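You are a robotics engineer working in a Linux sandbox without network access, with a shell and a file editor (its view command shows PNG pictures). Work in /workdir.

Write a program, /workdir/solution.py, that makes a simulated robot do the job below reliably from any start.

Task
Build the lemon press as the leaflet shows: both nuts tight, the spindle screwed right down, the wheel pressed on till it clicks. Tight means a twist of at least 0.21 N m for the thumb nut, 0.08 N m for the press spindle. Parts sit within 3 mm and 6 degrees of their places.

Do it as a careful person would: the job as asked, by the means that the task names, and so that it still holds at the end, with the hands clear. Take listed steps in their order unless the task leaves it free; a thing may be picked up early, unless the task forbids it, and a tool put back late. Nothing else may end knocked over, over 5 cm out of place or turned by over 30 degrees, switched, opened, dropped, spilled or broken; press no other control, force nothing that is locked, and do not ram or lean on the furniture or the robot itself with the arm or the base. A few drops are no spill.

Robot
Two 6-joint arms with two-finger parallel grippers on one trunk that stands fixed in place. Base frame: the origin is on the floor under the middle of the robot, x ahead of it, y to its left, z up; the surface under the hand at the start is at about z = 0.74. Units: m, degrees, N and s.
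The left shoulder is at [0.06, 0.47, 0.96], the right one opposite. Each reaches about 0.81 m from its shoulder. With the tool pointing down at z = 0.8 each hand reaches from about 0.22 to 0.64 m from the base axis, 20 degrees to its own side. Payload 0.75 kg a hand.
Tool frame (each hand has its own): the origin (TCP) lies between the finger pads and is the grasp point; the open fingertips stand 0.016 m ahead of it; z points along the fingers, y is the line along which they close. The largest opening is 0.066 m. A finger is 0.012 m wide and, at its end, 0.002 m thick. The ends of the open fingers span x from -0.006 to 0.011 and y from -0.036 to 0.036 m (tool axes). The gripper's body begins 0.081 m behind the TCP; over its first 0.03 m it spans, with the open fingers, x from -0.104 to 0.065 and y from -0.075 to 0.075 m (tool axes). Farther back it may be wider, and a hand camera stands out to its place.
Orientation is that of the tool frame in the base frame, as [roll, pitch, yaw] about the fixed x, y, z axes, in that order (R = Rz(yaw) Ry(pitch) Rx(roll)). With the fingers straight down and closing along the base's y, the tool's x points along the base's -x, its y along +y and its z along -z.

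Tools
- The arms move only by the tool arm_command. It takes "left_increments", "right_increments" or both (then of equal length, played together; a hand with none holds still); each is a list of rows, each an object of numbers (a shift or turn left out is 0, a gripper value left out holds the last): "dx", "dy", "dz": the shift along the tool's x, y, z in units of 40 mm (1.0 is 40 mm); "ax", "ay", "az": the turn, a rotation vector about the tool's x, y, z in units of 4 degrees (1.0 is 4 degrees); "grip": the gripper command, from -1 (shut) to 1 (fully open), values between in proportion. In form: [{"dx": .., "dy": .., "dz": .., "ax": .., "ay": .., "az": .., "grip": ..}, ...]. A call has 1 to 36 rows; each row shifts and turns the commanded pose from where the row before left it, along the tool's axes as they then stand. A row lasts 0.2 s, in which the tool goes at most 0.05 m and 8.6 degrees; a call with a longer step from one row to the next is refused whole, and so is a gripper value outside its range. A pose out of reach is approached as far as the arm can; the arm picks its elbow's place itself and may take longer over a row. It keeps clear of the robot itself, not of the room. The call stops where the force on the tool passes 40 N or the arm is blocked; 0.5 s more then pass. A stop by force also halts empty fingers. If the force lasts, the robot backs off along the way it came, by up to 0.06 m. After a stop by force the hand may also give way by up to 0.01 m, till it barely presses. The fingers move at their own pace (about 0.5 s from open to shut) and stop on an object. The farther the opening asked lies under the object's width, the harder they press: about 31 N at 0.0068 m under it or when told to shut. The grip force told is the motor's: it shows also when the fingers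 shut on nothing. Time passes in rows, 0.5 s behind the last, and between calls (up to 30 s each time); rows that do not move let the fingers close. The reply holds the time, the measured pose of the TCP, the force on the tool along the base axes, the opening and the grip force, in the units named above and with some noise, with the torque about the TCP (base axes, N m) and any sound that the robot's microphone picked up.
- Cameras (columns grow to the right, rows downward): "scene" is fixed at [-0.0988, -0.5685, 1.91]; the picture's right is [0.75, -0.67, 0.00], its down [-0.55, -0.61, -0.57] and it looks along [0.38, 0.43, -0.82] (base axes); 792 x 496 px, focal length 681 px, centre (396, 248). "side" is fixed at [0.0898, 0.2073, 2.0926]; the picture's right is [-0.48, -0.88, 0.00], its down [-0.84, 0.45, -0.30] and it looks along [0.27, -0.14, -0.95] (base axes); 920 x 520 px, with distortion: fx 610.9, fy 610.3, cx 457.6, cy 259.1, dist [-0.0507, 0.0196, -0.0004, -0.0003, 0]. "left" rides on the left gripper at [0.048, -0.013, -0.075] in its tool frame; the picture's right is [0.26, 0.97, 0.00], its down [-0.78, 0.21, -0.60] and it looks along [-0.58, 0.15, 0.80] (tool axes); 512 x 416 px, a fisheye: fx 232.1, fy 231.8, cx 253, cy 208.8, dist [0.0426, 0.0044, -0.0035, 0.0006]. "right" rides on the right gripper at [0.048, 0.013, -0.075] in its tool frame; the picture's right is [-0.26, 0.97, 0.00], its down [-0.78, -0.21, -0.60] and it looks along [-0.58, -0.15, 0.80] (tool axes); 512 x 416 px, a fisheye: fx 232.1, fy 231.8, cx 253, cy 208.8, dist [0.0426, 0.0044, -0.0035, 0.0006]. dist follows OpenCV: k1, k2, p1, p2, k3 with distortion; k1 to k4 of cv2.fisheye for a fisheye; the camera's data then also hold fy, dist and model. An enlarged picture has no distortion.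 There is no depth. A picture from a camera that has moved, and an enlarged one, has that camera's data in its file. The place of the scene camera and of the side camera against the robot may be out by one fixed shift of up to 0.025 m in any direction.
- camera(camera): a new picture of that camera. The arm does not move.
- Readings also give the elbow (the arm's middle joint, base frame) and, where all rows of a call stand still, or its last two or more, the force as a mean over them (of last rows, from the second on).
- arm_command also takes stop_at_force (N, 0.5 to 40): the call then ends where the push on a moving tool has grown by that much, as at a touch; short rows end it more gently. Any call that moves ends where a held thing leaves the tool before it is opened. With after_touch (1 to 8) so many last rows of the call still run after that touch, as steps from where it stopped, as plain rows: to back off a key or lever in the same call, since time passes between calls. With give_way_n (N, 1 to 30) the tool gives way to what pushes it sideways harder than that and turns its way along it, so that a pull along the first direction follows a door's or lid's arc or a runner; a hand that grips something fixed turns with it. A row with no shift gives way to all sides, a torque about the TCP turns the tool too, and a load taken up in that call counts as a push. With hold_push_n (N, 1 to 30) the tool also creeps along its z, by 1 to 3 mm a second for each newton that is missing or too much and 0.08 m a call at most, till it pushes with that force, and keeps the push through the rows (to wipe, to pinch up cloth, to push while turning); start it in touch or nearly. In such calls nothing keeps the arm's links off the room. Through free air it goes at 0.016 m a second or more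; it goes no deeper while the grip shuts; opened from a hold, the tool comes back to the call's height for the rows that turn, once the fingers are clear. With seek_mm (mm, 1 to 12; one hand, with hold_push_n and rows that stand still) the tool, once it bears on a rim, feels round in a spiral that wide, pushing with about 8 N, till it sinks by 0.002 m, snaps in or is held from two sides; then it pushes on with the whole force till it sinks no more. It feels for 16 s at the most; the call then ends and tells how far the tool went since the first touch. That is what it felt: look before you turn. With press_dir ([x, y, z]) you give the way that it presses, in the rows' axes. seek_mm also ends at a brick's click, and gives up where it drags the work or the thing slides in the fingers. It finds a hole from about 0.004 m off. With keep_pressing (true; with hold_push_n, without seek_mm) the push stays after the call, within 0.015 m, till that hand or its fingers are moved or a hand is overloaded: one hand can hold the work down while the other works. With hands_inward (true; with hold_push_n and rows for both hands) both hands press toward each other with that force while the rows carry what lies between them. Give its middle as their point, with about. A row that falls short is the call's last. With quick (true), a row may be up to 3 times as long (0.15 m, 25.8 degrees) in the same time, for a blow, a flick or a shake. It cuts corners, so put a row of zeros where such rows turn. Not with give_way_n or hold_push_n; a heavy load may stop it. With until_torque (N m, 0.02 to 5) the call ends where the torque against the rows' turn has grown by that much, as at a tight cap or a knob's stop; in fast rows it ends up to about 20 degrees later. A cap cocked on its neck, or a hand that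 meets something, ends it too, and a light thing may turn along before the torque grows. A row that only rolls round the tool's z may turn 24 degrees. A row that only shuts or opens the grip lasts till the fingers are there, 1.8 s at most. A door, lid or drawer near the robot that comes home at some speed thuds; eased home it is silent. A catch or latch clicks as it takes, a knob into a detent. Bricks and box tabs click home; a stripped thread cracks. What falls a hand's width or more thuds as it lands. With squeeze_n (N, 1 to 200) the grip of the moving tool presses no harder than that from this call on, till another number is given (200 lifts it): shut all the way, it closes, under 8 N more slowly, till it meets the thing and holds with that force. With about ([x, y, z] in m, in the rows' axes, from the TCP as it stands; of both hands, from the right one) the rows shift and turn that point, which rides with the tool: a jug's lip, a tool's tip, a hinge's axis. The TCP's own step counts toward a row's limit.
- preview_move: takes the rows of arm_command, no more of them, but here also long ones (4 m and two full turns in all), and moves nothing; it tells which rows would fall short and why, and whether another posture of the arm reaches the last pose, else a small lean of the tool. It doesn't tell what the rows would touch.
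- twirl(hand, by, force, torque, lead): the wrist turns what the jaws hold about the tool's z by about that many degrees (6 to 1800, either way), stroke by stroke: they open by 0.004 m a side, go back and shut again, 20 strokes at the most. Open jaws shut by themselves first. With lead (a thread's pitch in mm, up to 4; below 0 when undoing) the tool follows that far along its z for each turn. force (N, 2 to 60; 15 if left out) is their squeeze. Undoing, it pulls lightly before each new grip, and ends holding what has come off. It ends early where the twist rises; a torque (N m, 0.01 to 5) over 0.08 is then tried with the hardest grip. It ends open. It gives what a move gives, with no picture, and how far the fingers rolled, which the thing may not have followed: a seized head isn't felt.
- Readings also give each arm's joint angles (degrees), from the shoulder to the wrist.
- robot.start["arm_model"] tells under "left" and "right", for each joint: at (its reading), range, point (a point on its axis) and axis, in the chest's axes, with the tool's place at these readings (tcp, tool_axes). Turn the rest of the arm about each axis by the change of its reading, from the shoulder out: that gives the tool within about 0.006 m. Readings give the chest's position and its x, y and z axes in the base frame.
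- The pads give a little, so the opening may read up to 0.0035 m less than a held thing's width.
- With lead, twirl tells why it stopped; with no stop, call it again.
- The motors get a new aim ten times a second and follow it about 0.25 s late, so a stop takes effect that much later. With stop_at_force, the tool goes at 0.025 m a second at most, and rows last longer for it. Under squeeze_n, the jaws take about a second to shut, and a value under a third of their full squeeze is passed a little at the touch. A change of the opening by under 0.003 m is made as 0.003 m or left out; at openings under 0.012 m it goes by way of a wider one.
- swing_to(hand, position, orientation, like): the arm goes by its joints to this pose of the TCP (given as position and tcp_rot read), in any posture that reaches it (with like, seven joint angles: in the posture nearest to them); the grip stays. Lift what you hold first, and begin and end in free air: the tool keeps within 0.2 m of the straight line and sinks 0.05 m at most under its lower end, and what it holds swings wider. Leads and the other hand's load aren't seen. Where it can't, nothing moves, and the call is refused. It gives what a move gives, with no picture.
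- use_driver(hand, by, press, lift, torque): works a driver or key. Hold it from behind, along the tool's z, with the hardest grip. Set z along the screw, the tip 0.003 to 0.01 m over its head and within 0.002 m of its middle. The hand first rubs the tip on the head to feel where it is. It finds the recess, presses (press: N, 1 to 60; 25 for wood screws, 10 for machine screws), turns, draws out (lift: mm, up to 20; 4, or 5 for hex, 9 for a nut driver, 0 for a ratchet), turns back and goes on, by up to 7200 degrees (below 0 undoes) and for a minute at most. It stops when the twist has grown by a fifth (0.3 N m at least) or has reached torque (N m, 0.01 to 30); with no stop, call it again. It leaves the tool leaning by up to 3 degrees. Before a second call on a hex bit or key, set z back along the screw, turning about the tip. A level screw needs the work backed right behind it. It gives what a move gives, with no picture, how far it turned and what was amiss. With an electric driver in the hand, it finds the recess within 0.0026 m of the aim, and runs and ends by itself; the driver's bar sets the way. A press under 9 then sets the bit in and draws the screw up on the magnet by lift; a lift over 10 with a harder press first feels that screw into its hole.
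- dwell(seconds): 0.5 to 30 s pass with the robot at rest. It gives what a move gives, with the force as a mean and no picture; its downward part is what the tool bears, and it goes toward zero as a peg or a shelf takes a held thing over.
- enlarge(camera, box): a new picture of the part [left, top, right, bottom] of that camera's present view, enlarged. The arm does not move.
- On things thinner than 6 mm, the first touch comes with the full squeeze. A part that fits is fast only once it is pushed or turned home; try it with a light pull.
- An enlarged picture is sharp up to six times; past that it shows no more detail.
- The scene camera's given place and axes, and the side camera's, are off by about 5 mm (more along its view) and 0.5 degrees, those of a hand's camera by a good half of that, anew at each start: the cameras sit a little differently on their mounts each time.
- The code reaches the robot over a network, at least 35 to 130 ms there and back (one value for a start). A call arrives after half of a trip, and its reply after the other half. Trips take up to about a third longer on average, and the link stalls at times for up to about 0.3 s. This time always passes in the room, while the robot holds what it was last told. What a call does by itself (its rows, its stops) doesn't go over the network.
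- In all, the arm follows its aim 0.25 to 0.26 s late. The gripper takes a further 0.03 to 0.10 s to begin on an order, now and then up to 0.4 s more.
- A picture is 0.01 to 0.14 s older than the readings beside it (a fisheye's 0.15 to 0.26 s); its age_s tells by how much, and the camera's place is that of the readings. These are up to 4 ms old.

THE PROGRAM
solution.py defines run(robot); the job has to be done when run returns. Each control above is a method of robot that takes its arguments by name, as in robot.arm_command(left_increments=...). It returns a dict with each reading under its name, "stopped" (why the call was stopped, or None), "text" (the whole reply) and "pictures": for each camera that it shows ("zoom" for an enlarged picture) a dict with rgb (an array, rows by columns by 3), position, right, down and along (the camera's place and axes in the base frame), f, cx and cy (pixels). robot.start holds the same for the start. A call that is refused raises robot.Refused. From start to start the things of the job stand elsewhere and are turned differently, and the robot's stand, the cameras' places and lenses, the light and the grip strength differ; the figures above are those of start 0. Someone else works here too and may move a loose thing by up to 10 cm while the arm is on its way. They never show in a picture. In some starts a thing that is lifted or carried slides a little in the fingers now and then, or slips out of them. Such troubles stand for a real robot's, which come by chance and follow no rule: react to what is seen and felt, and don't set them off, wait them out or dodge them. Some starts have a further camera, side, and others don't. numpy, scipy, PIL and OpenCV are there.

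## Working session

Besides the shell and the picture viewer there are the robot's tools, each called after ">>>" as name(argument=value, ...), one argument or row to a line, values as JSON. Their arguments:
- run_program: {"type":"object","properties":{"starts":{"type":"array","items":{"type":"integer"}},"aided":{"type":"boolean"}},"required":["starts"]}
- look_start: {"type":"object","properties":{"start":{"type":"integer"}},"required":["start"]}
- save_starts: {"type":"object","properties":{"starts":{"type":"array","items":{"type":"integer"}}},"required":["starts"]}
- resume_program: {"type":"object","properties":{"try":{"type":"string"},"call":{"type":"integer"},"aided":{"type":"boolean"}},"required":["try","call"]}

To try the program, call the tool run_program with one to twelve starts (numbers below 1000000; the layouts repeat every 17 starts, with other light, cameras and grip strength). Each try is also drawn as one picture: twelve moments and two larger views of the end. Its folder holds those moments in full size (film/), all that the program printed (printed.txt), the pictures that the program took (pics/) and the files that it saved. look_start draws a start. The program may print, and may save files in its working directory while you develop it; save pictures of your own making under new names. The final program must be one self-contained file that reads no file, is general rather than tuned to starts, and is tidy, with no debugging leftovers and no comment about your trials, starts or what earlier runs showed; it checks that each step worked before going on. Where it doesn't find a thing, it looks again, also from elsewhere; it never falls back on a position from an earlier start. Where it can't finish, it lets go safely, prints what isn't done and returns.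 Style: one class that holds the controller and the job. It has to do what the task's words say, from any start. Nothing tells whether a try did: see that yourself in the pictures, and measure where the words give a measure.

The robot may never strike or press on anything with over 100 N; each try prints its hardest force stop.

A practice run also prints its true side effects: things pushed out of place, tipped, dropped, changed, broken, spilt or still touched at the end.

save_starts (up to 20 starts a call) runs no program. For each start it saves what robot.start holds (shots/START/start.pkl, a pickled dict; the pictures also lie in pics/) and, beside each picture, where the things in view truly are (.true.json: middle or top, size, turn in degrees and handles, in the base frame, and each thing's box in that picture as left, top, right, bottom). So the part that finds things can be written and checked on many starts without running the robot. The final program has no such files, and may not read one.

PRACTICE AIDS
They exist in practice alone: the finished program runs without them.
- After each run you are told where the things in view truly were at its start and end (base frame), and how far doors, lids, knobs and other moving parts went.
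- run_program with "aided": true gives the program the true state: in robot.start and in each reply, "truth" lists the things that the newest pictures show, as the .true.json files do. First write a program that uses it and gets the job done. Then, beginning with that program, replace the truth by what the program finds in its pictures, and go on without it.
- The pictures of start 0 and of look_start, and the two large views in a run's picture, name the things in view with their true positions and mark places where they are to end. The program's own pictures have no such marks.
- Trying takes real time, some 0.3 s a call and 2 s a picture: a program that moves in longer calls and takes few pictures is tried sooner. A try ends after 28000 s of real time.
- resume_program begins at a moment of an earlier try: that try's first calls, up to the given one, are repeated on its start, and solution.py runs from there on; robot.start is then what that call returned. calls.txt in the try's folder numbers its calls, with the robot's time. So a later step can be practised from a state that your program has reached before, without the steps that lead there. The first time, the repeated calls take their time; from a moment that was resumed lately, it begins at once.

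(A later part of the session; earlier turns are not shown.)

View /workdir/v/scenes0.png

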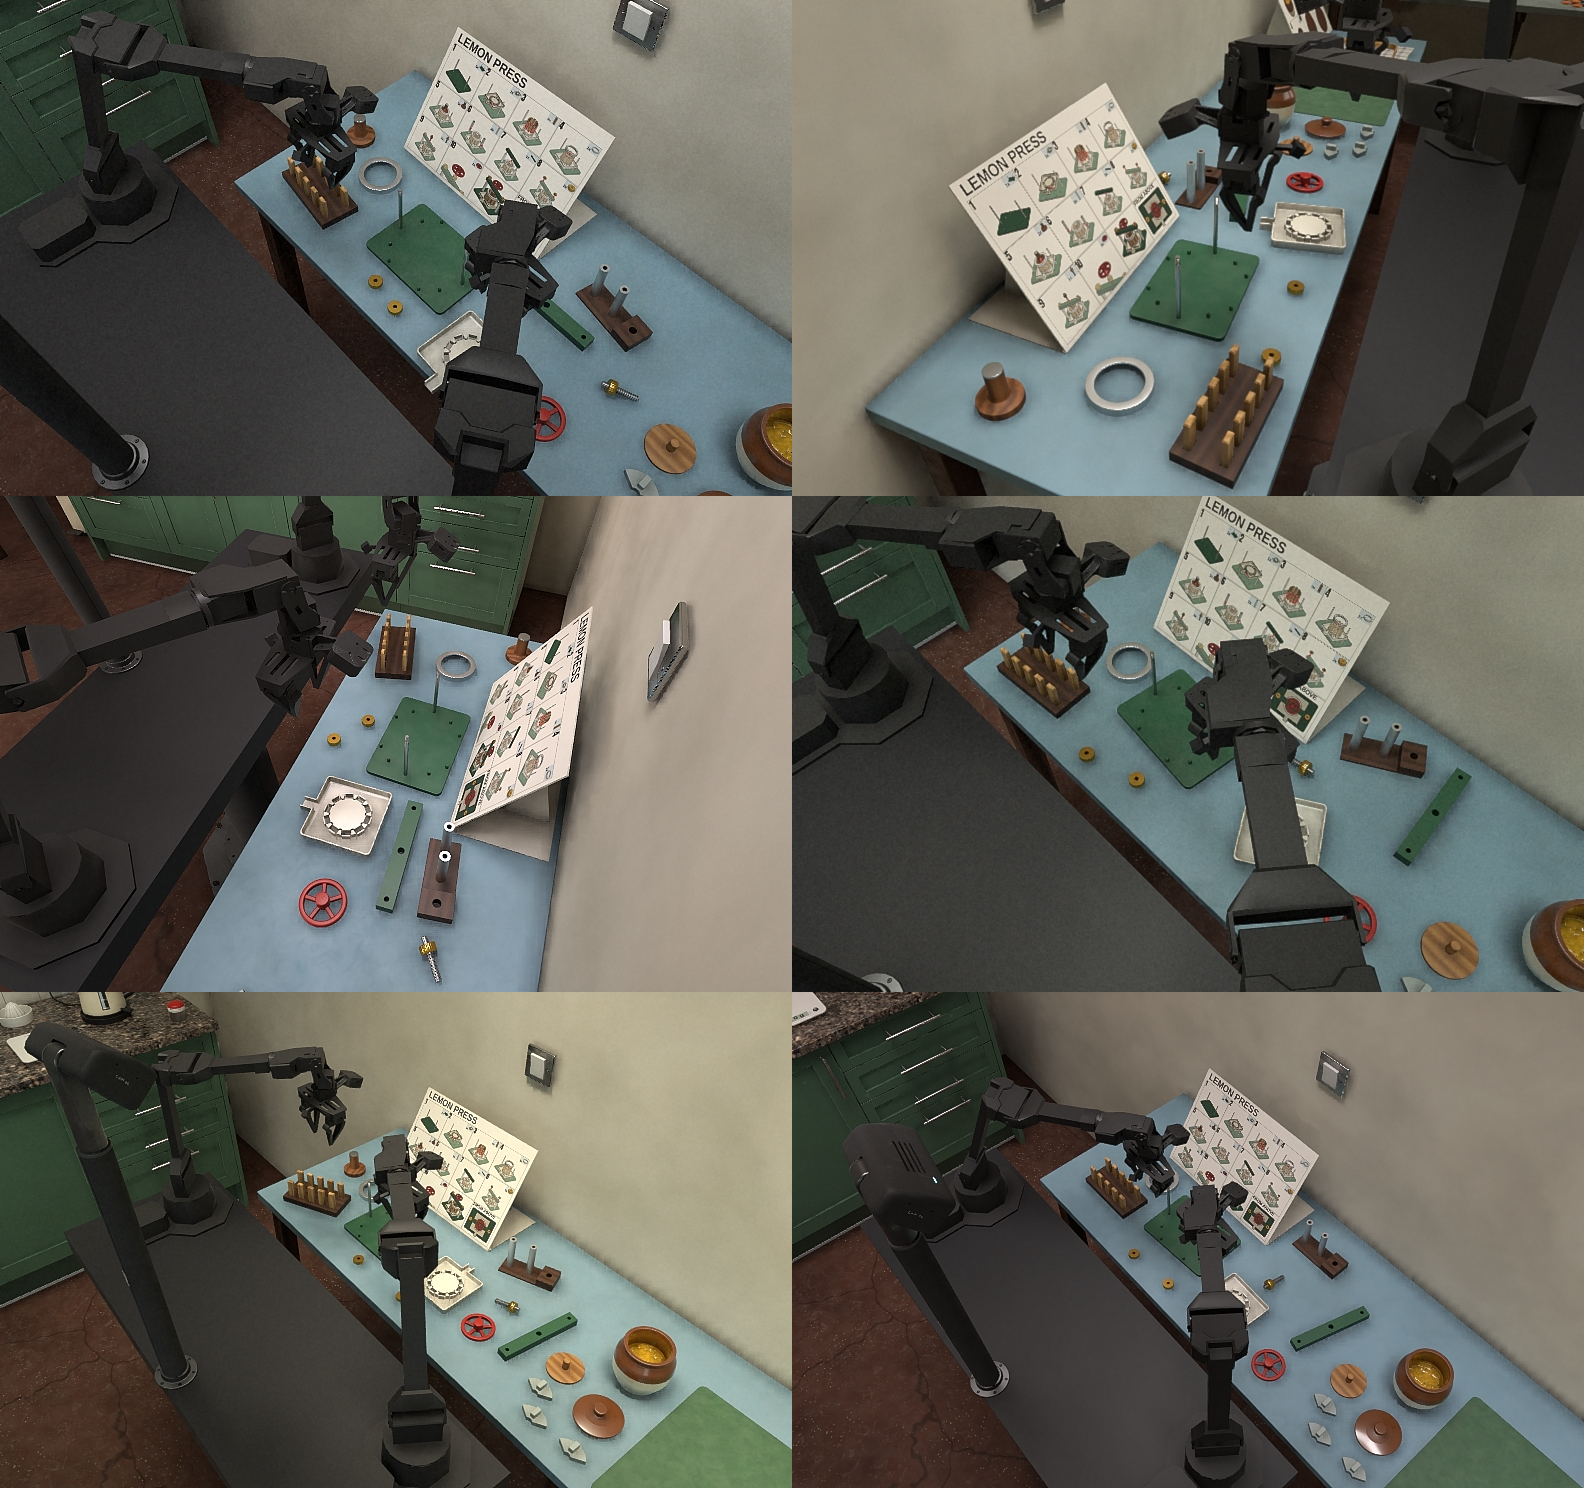

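View /workdir/v/scenes6.png

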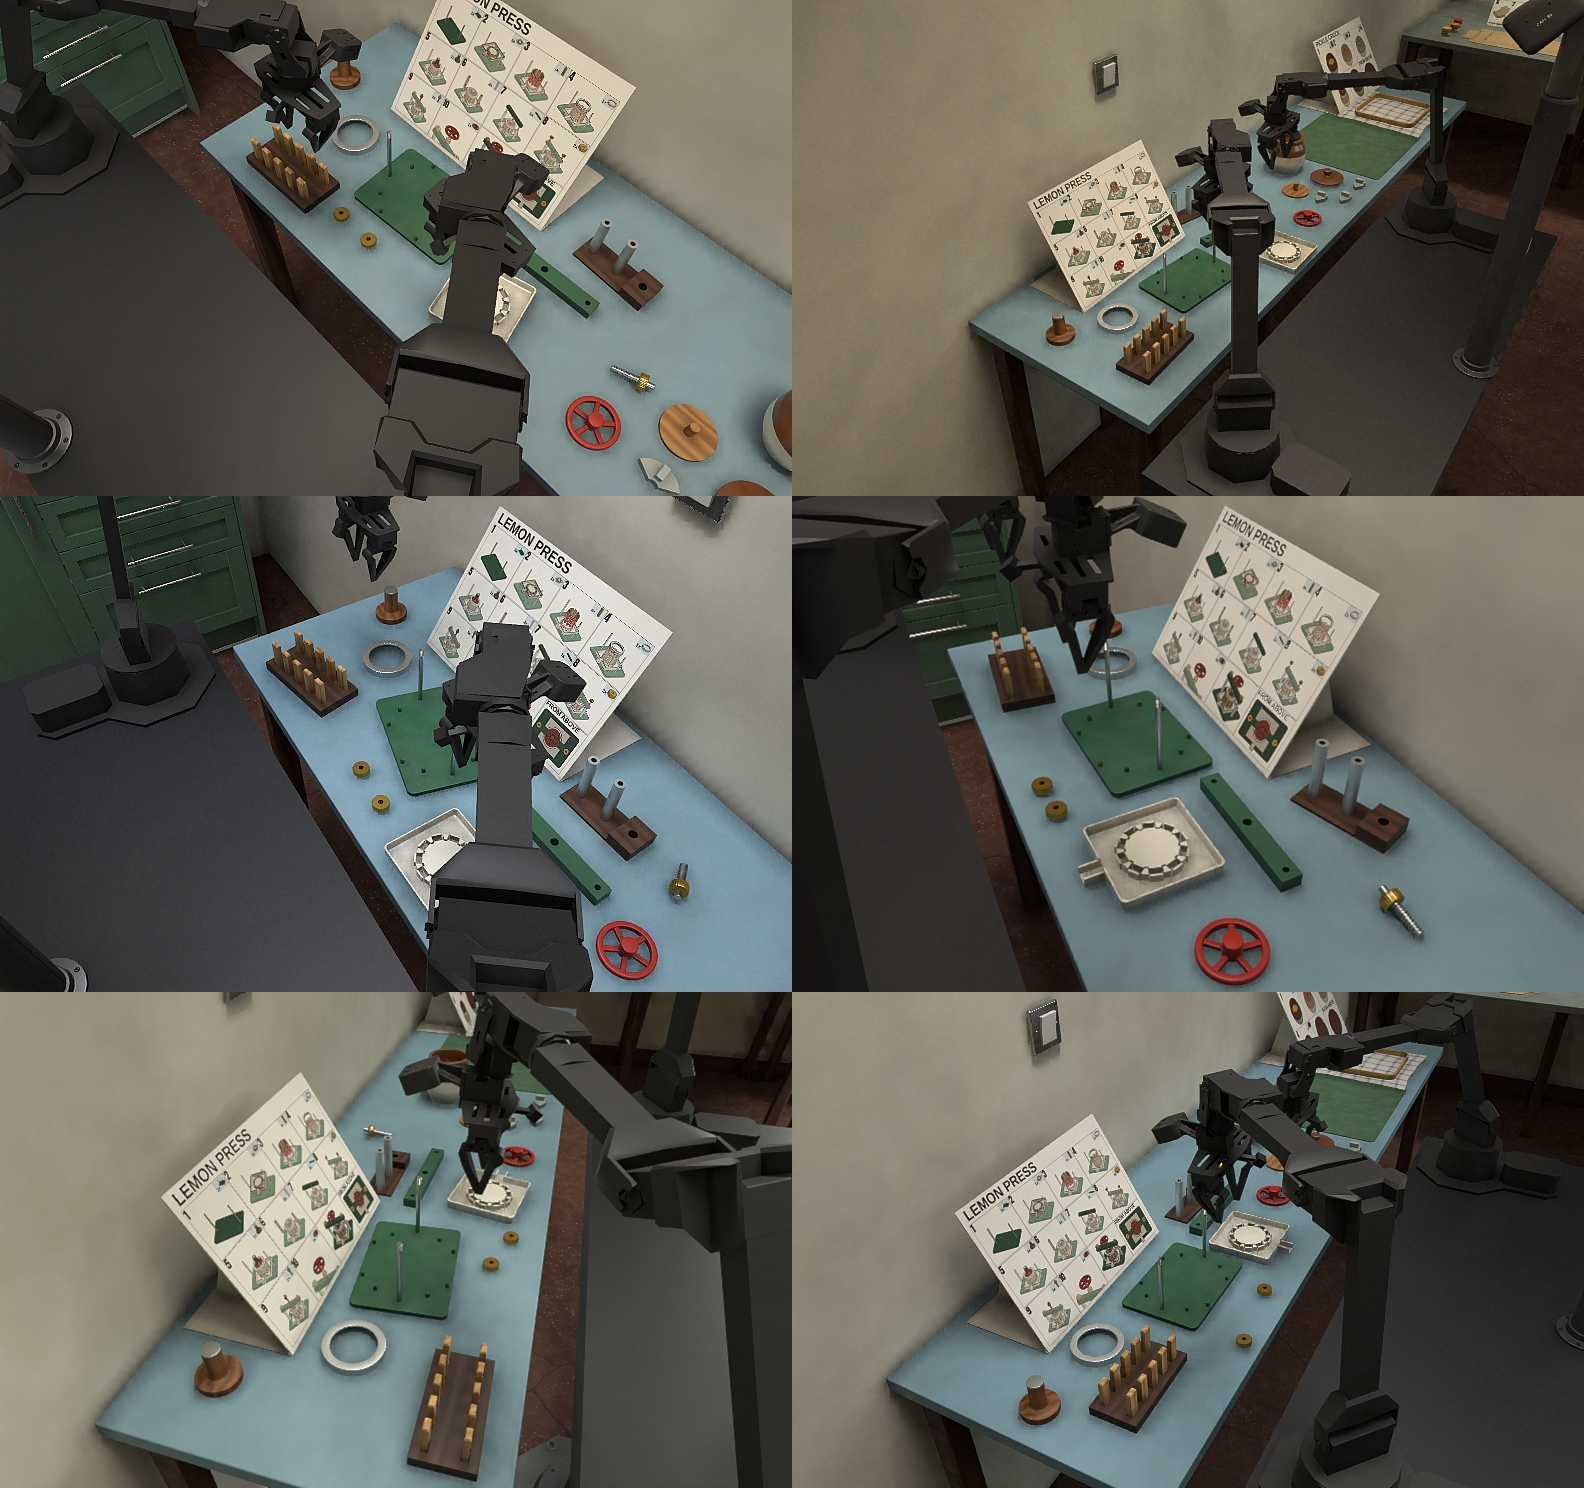

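View /workdir/v/scenes12.png

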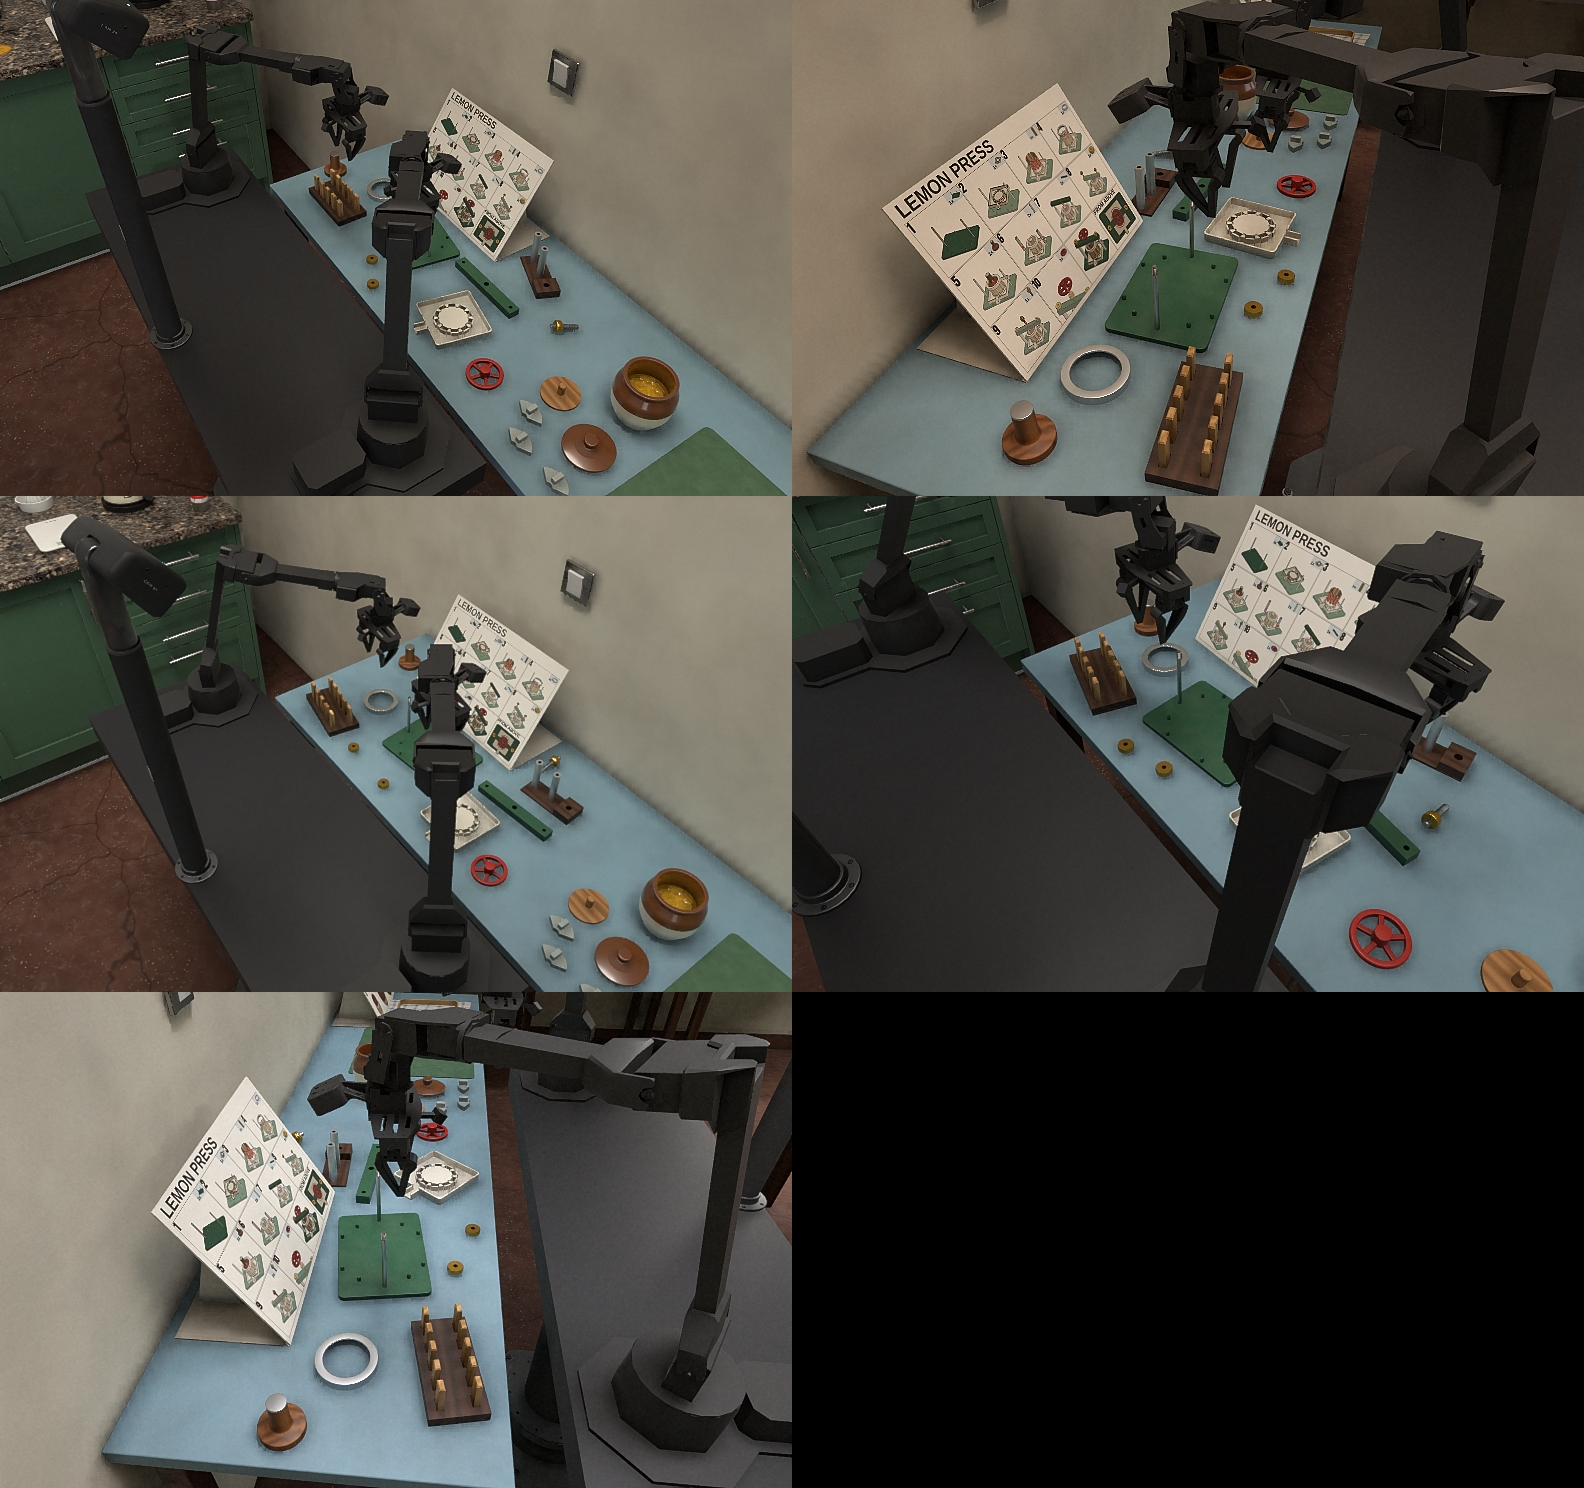

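```bash
cd /workdir; cat > solution.py <<'EOF'
import numpy as np, cv2, pickle
def run(robot):
    def z(name,cam,box):
        r=robot.enlarge(camera=cam,box=box)
        p=r['pictures']['zoom']
        print(name,{k:(v if k!='rgb' else v.shape) for k,v in p.items()}, list(r['pictures']))
        cv2.imwrite(name+'.png',p['rgb'][...,::-1])
        return r
    print(robot.start.get('truth'))
    r=z('leaf','scene',[350,0,600,290])
    print(r['text'])
    z('leaf1','scene',[370,40,500,170])
    z('leaf2','scene',[460,80,590,210])
    z('leaf3','scene',[360,110,490,240])
    z('leaf4','scene',[420,160,550,290])
    z('pan','scene',[280,290,440,420])
    z('spindle','scene',[560,370,660,460])
    z('wheel','scene',[390,410,490,495])
    z('tubes','scene',[490,230,630,370])
    z('base','scene',[260,140,440,310])
    z('rack','scene',[180,120,300,220])
    z('nuts','scene',[220,265,300,335])
    z('beam','scene',[400,270,520,400])
    z('hz','right',[150,0,400,200])
    print([m for m in dir(robot) if not m.startswith('_')])
EOF
```

```text
(no output)
```

>>> run_program(
  starts=[9],
  aided=true,
)

```text
start 9: the program ran to its end; ended at 2 s after 14 calls; force stops 0; side effects: none; picture: runs/002_start9/film.png
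truly, at the start (base frame, m): press base middle [0.45, 0.054, 0.808], turned -88.0 degrees; juice pan middle [0.365, -0.183, 0.75], turned -89.0 degrees; stave middle [0.317, 0.382, 0.777], turned -95.0 degrees; stave middle [0.314, 0.349, 0.777], turned -95.0 degrees; stave middle [0.31, 0.315, 0.777], turned -95.0 degrees; stave middle [0.307, 0.281, 0.777], turned -95.0 degrees; stave middle [0.304, 0.247, 0.777], turned -95.0 degrees; stave middle [0.368, 0.378, 0.777], turned -95.0 degrees; stave middle [0.365, 0.344, 0.777], turned -95.0 degrees; stave middle [0.362, 0.31, 0.777], turned -95.0 degrees; stave middle [0.359, 0.276, 0.777], turned -95.0 degrees; stave middle [0.356, 0.242, 0.777], turned -95.0 degrees; spacer tube middle [0.631, -0.181, 0.792], turned -70.0 degrees; spacer tube middle [0.65, -0.233, 0.792], turned -70.0 degrees; hoop middle [0.502, 0.294, 0.747], turned 75.0 degrees; press ram middle [0.544, 0.431, 0.774], turned -117.0 degrees
truly, at the end (base frame, m): press base middle [0.45, 0.054, 0.808], turned -88.0 degrees; juice pan middle [0.365, -0.183, 0.75], turned -89.0 degrees; stave middle [0.317, 0.382, 0.777], turned -95.0 degrees; stave middle [0.314, 0.349, 0.777], turned -95.0 degrees; stave middle [0.31, 0.315, 0.777], turned -95.0 degrees; stave middle [0.307, 0.281, 0.777], turned -95.0 degrees; stave middle [0.304, 0.247, 0.777], turned -95.0 degrees; stave middle [0.368, 0.378, 0.777], turned -95.0 degrees; stave middle [0.365, 0.344, 0.777], turned -95.0 degrees; stave middle [0.362, 0.31, 0.777], turned -95.0 degrees; stave middle [0.359, 0.276, 0.777], turned -95.0 degrees; stave middle [0.356, 0.242, 0.777], turned -95.0 degrees; spacer tube middle [0.631, -0.181, 0.792], turned -70.0 degrees; spacer tube middle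 [0.65, -0.233, 0.792], turned -70.0 degrees; hoop middle [0.502, 0.294, 0.747], turned 75.0 degrees; press ram middle [0.544, 0.431, 0.774], turned -117.0 degrees
om']
pan {'position': array([ 0.1483, -0.7306,  1.3565]), 'right': array([ 0.8981, -0.4399,  0.    ]), 'down': array([-0.2681, -0.5473, -0.7929]), 'along': array([ 0.3488,  0.712 , -0.6094]), 'f': 2470.8, 'cx': 533.4, 'cy': -160.2, 'age_s': 0.075, 'rgb': (496, 792, 3)} ['zoom']
spindle {'position': array([ 0.1483, -0.7306,  1.3565]), 'right': array([ 0.8981, -0.4399,  0.    ]), 'down': array([-0.2681, -0.5473, -0.7929]), 'along': array([ 0.3488,  0.712 , -0.6094]), 'f': 3569.0, 'cx': -783.4, 'cy': -672.4, 'age_s': 0.092, 'rgb': (496, 792, 3)} ['zoom']
wheel {'position': array([ 0.1483, -0.7306,  1.3565]), 'right': array([ 0.8981, -0.4399,  0.    ]), 'down': array([-0.2681, -0.5473, -0.7929]), 'along': array([ 0.3488,  0.712 , -0.6094]), 'f': 3778.9, 'cx': 139.2, 'cy': -945.3, 'age_s': 0.041, 'rgb': (496, 792, 3)} ['zoom']
tubes {'position': array([ 0.1483, -0.7306,  1.3565]), 'right': array([ 0.8981, -0.4399,  0.    ]), 'down': array([-0.2681, -0.5473, -0.7929]), 'along': array([ 0.3488,  0.712 , -0.6094]), 'f': 2294.3, 'cx': -185.0, 'cy': 63.8, 'age_s': 0.058, 'rgb': (496, 792, 3)} ['zoom']
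base {'position': array([ 0.1483, -0.7306,  1.3565]), 'right': array([ 0.8981, -0.4399,  0.    ]), 'down': array([-0.2681, -0.5473, -0.7929]), 'along': array([ 0.3488,  0.712 , -0.6094]), 'f': 1889.5, 'cx': 530.2, 'cy': 315.1, 'age_s': 0.064, 'rgb': (496, 792, 3)} ['zoom']
rack {'position': array([ 0.1483, -0.7306,  1.3565]), 'right': array([ 0.8981, -0.4399,  0.    ]), 'down': array([-0.2681, -0.5473, -0.7929]), 'along': array([ 0.3488,  0.712 , -0.6094]), 'f': 3212.1, 'cx': 1169.8, 'cy': 634.9, 'age_s': 0.071, 'rgb': (496, 792, 3)} ['zoom']
nuts {'position': array([ 0.1483, -0.7306,  1.3565]), 'right': array([ 0.8981, -0.4399,  0.    ]), 'down': array([-0.2681, -0.5473, -0.7929]), 'along': array([ 0.3488,  0.712 , -0.6094]), 'f': 4588.7, 'cx': 1359.7, 'cy': -120.5, 'age_s': 0.077, 'rgb': (496, 792, 3)} ['zoom']
beam {'position': array([ 0.1483, -0.7306,  1.3565]), 'right': array([ 0.8981, -0.4399,  0.    ]), 'down': array([-0.2681, -0.5473, -0.7929]), 'along': array([ 0.3488,  0.712 , -0.6094]), 'f': 2470.8, 'cx': 151.8, 'cy': -83.9, 'age_s': 0.094, 'rgb': (496, 792, 3)} ['zoom']
hz {'position': array([ 0.2773, -0.1292,  1.1136]), 'right': array([ 0.2549,  0.9668, -0.0152]), 'down': array([ 0.7802, -0.1963,  0.5939]), 'along': array([ 0.5713, -0.1632, -0.8043]), 'f': 312.1, 'cx': 198.7, 'cy': 484.4, 'age_s': 0.221, 'rgb': (512, 512, 3)} ['zoom']
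['Refused', 'start']
```

```bash
cd /workdir; ls runs runs/002_start9 runs/002_start9/*/; head -c 1500 runs/002_start9/printed.txt; cat runs/002_start9/calls.txt | head -5; cat > mont.py <<'EOF'
import sys,cv2,numpy as np
def mont(files,out,cols=2,scale=1.0,label=True):
    ims=[cv2.imread(f) if isinstance(f,str) else f for f in files]
    ims=[cv2.resize(a,None,fx=scale,fy=scale,interpolation=cv2.INTER_AREA if scale<1 else cv2.INTER_CUBIC) for a in ims]
    h=max(a.shape[0] for a in ims); w=max(a.shape[1] for a in ims)
    rows=(len(ims)+cols-1)//cols
    M=np.zeros((rows*h,cols*w,3),np.uint8)
    for i,a in enumerate(ims):
        y,x=i//cols*h,i%cols*w
        M[y:y+a.shape[0],x:x+a.shape[1]]=a
        if label and isinstance(files[i],str): cv2.putText(M,files[i].split('/')[-1][:-4],(x+3,y+14),0,0.45,(0,255,255),1)
    cv2.imwrite(out,M)
if __name__=='__main__':
    mont(sys.argv[4:],sys.argv[1],int(sys.argv[2]),float(sys.argv[3]))
EOF
cd runs/002_start9; python3 ../../mont.py ../../v/a.png 2 1 leaf1.png leaf2.png leaf3.png leaf4.png;  python3 ../../mont.py ../../v/b.png 2 1 pan.png spindle.png wheel.png tubes.png base.png rack.png nuts.png beam.png
```

```text
runs:
002_start9

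runs/002_start9:
base.png
beam.png
calls.txt
film
film.png
hz.png
leaf.png
leaf1.png
leaf2.png
leaf3.png
leaf4.png
nuts.png
pan.png
pics
printed.txt
rack.png
solution.py
spindle.png
tubes.png
wheel.png

runs/002_start9/film/:
00_0s.png
01_0s.png
02_0s.png
03_0s.png
04_0s.png
05_0s.png
06_2s.png
07_2s.png
08_2s.png
09_2s.png
10_2s.png
11_2s.png

runs/002_start9/pics/:
000_left.json
000_left.png
000_right.json
000_right.png
000_scene.json
000_scene.png
000_side.json
000_side.png
001_zoom.json
001_zoom.png
002_zoom.json
002_zoom.png
003_zoom.json
003_zoom.png
004_zoom.json
004_zoom.png
005_zoom.json
005_zoom.png
006_zoom.json
006_zoom.png
007_zoom.json
007_zoom.png
008_zoom.json
008_zoom.png
009_zoom.json
009_zoom.png
010_zoom.json
010_zoom.png
011_zoom.json
011_zoom.png
012_zoom.json
012_zoom.png
013_zoom.json
013_zoom.png
014_zoom.json
014_zoom.png
[{'name': 'press base', 'centre': [0.45, 0.054, 0.808], 'size': [0.23, 0.166, 0.137], 'yaw': -88.0, 'tilt': 0, 'foot_top_z': [0.74, 0.877]}, {'name': 'juice pan', 'centre': [0.365, -0.183, 0.75], 'size': [0.14, 0.166, 0.02], 'yaw': -89.0, 'tilt': 0, 'foot_top_z': [0.74, 0.76]}, {'name': 'stave', 'centre': [0.317, 0.382, 0.777], 'size': [0.018, 0.009, 0.064], 'yaw': -95.0, 'tilt': 0, 'foot_top_z': [0.745, 0.809]}, {'name': 'stave', 'centre': [0.314, 0.349, 0.777], 'size': [0.018, 0.009, 0.064], 'yaw': -95.0, 'tilt': 0, 'foot_top_z': [0.745, 0.809]}, {'name': 'stave', 'centre': [0.31, 0.315, 0.777], 'size': [0.018, 0.009, 0.064], 'yaw': -95.0, 'tilt': 0, 'foot_top_z': [0.745, 0.809]}, {'name': 'stave', 'centre': [0.307, 0.281, 0.777], 'size': [0.018, 0.009, 0.064], 'yaw': -95.0, 'tilt': 0, 'foot_top_z': [0.745, 0.809]}, {'name': 'stave', 'centre': [0.304, 0.247, 0.777], 'size': [0.018, 0.009, 0.064], 'yaw': -95.0, 'tilt': 0, 'foot_top_z':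 [0.745, 0.809]}, {'name': 'stave', 'centre': [0.368, 0.378, 0.777], 'size': [0.018, 0.009, 0.064], 'yaw': -95.0, 'tilt': 0, 'foot_top_z': [0.745, 0.809]}, {'name': 'stave', 'centre': [0.365, 0.344, 0.777], 'size': [0.018, 0.009, 0.064], 'yaw': -95.0, 'tilt': 0, 'foot_top_z': [0.745, 0.809]}, {'name': 'stave', 'centre': [0.362, 0.31, 0.777], 'size': [0.018, 0.009, 0.064], 'yaw': -95.0, 'tilt': 0, 'foot_top_z': [0.745, 0.809]}, {'name': 'stave', 'centre': [0.359, 0.276, 0.777], 'size': [0.018, 0.009, 0.064], 'yaw': -95.0, 'tilt': 0, 'foot_top_z'1 0.1 s enlarge
2 0.3 s enlarge
3 0.4 s enlarge
4 0.6 s enlarge
5 0.7 s enlarge
```

View /workdir/v/a.png

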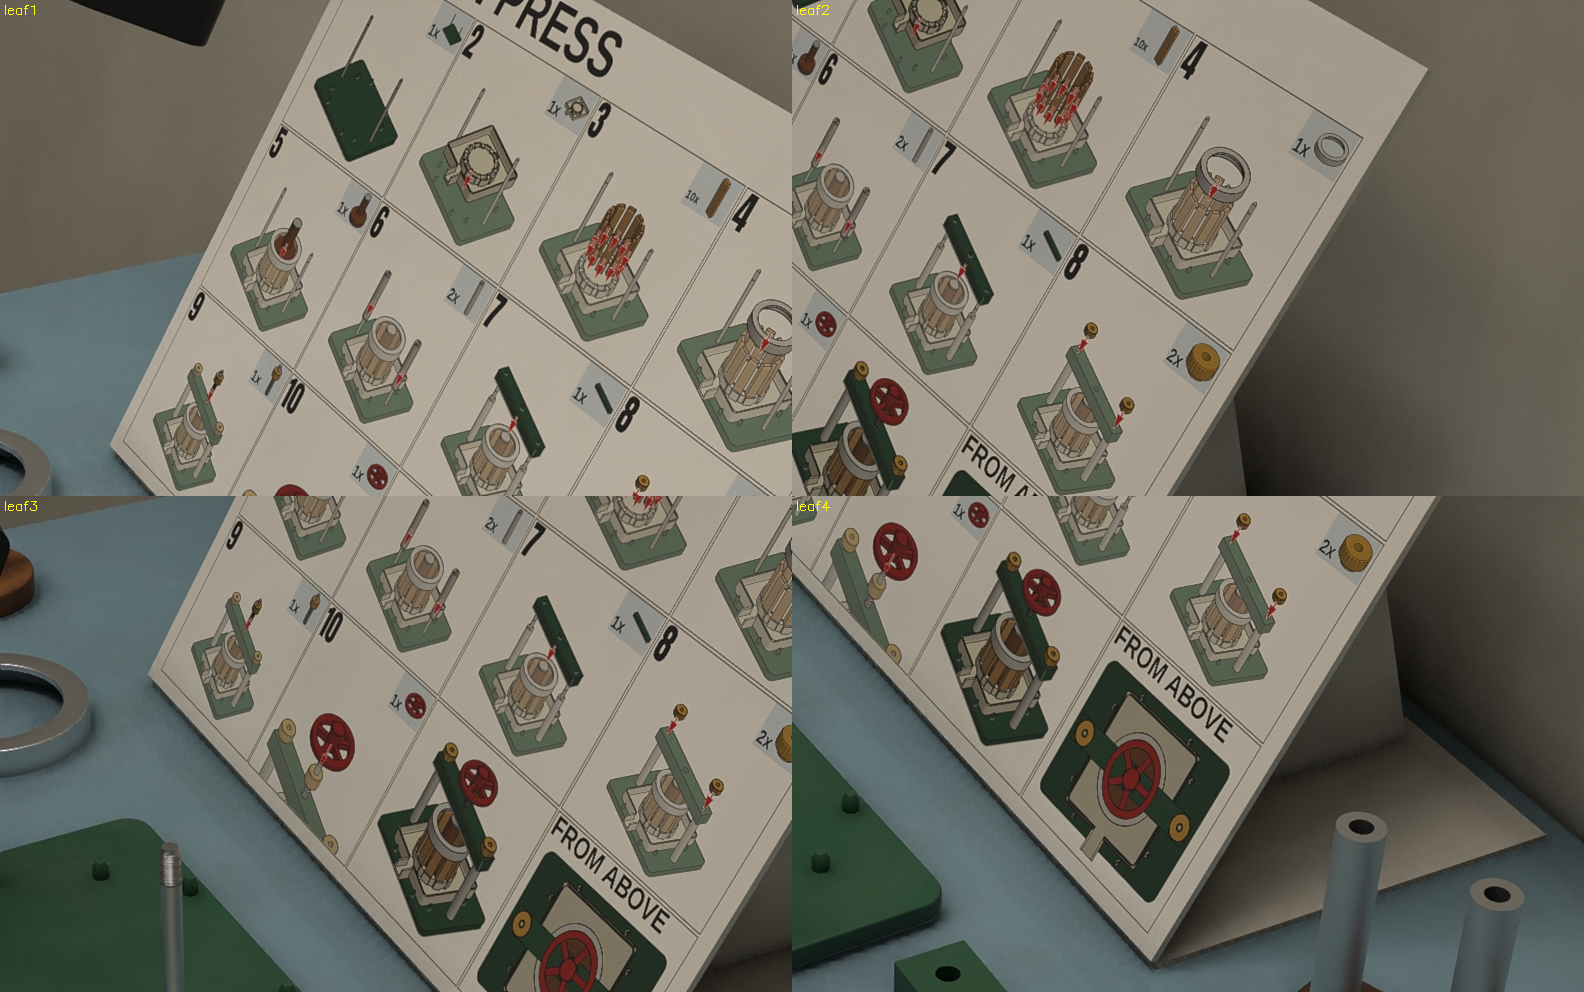

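View /workdir/v/b.png

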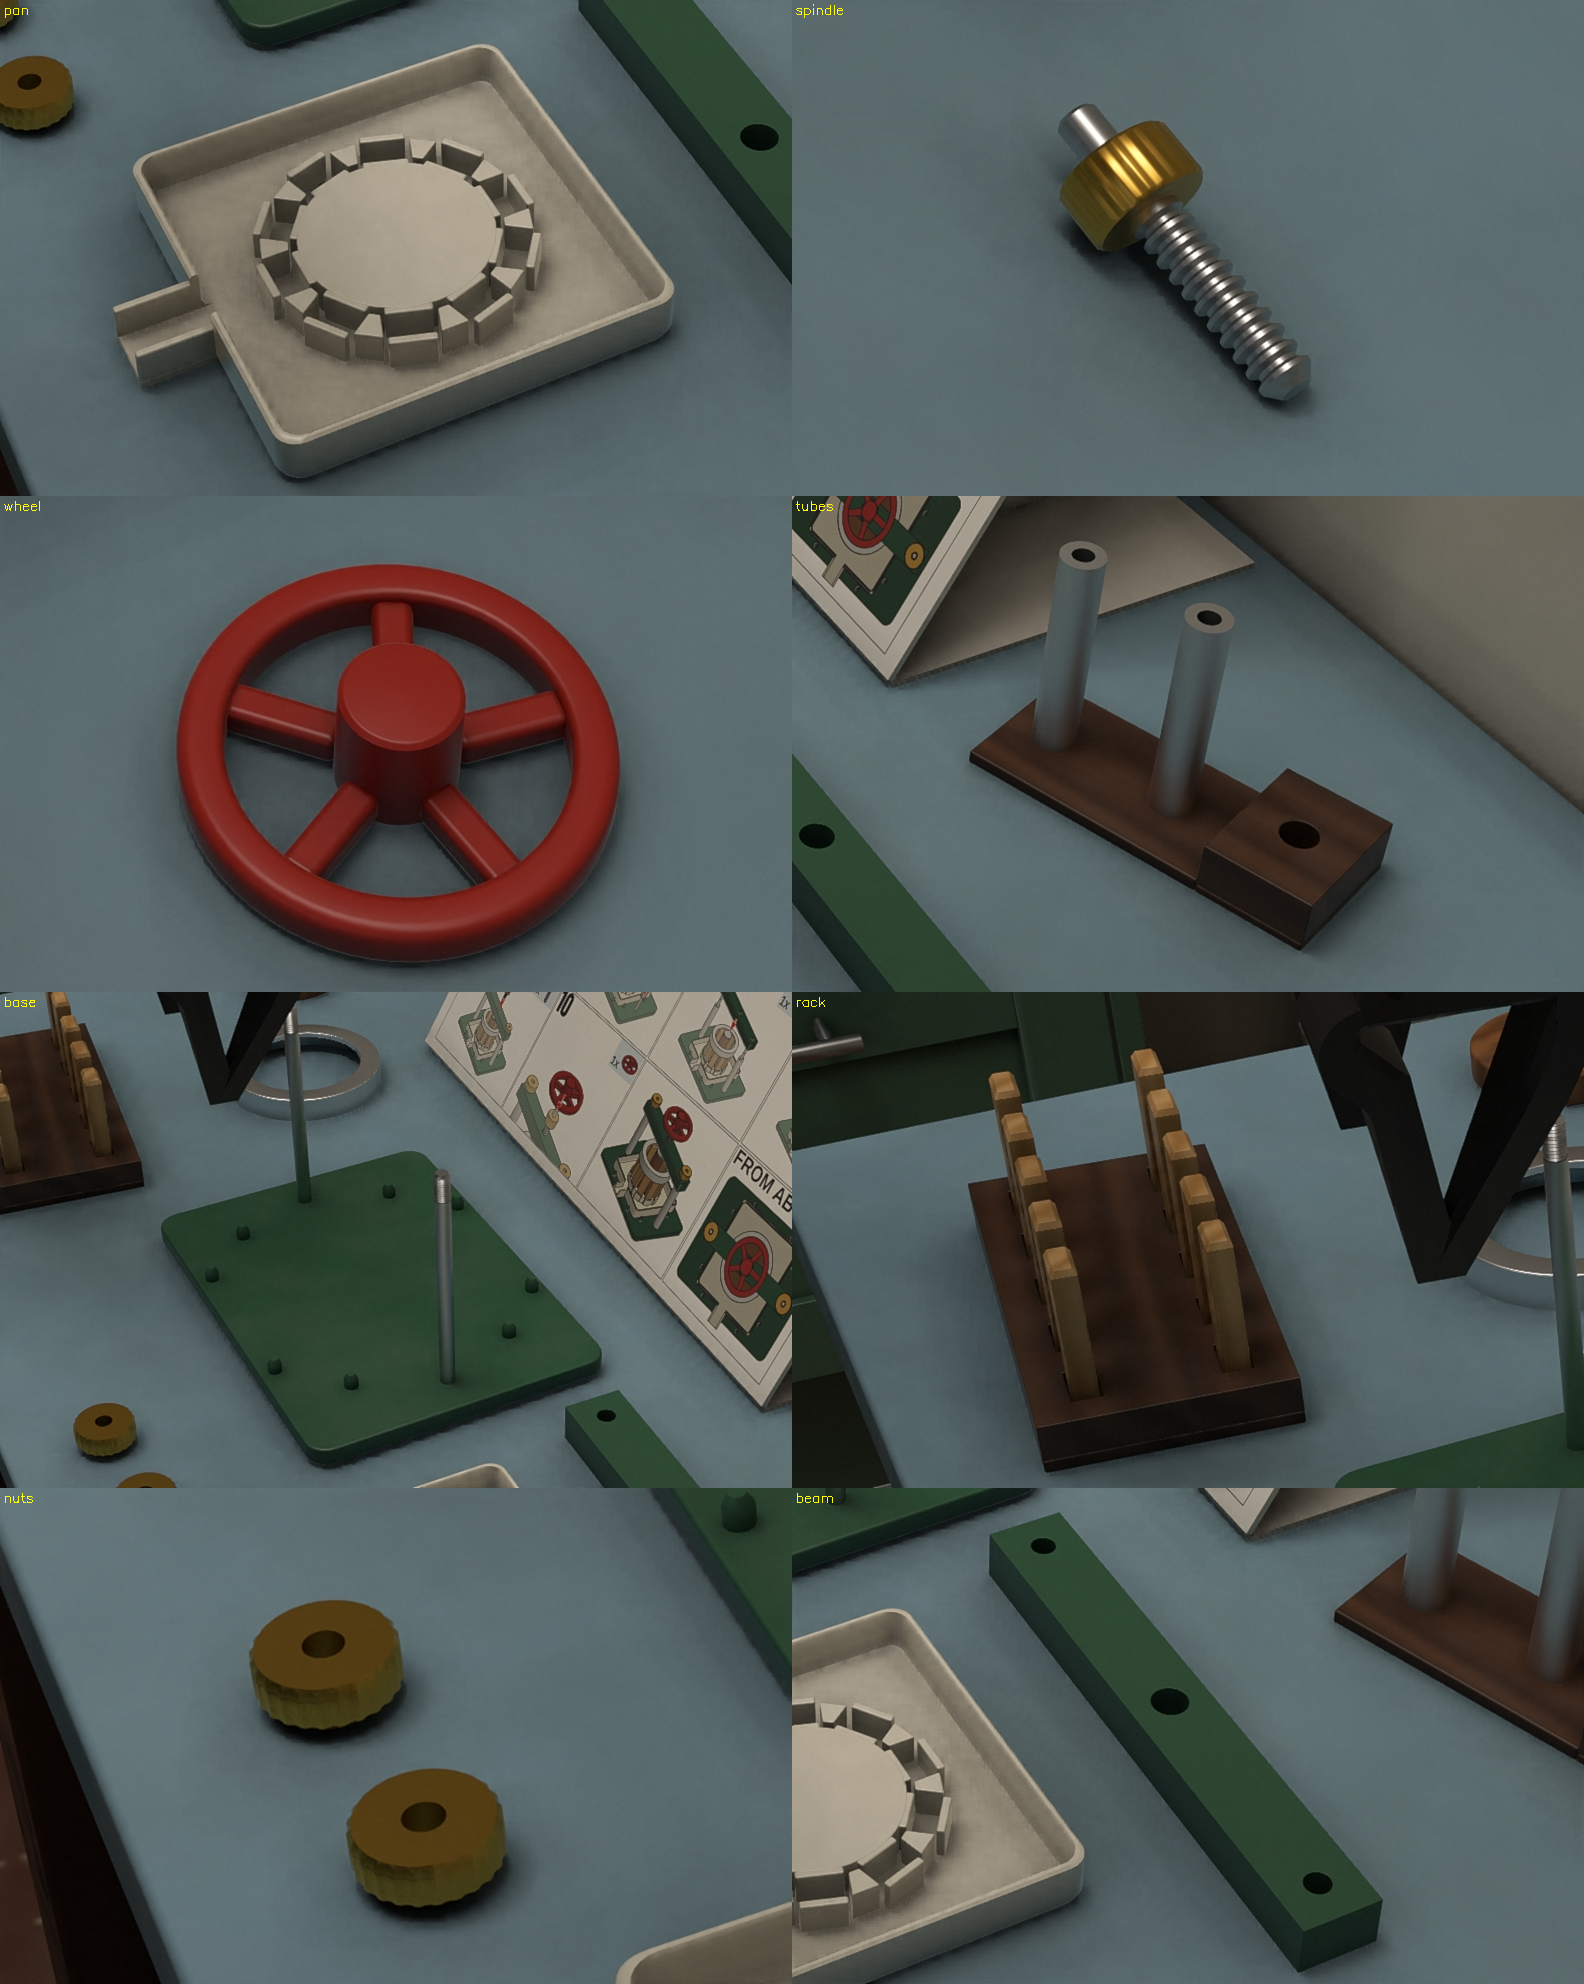

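```bash
cd /workdir
cat > solution.py <<'EOF'
import numpy as np, cv2, pickle, time
from scipy.spatial.transform import Rotation as Rot
def run(robot):
    log=[]
    def cmd(h,rows,tag='',**k):
        t=time.time()
        r=robot.arm_command(**{h+'_increments':rows},**k)
        print(tag,'| t',r['time_s'],'real %.2f'%(time.time()-t),r[h+'_position'],r[h+'_tcp_rot'],r[h+'_force'],r[h+'_grip_width'],r[h+'_joint angles'],list(r['pictures']),r['stopped'])
        return r
    r=cmd('left',[{'dx':0}],'zero')
    print(r['text']); print(r.keys(), type(r['pictures']))
    r=cmd('left',[{'dx':0}],'zero')
    r=cmd('left',[{'dx':0}],'zero')
    for i in range(6): r=cmd('left',[{'dx':-0.025}],'x+1mm')
    for i in range(8): r=cmd('left',[{'dx':0.025}],'x-1mm')
    for i in range(4): r=cmd('left',[{'dy':0.025}],'y+1mm')
    for i in range(6): r=cmd('left',[{'dy':-0.025}],'y-1mm')
    r=cmd('left',[{'dz':0.5}]*2,'down40')
    r=cmd('left',[{'dz':-0.5}]*2,'up40')
    r=cmd('left',[{'dz':0}]*3,'still')
    t=time.time(); r=robot.dwell(seconds=1); print(time.time()-t, r['text'])
    t=time.time(); r=robot.camera(camera='left'); print(time.time()-t, r['text'])
    t=time.time(); r=robot.enlarge(camera='left',box=[150,100,350,300]); print(time.time()-t, r['text'])
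    t=time.time(); r=robot.preview_move(left_increments=[{'dx':-10}]); print(time.time()-t, r)
    t=time.time(); r=robot.swing_to(hand='left',position=[0.35,0.25,1.0],orientation=[180,0,180]); print(time.time()-t, r['text'])
EOF
```

```text
(no output)
```

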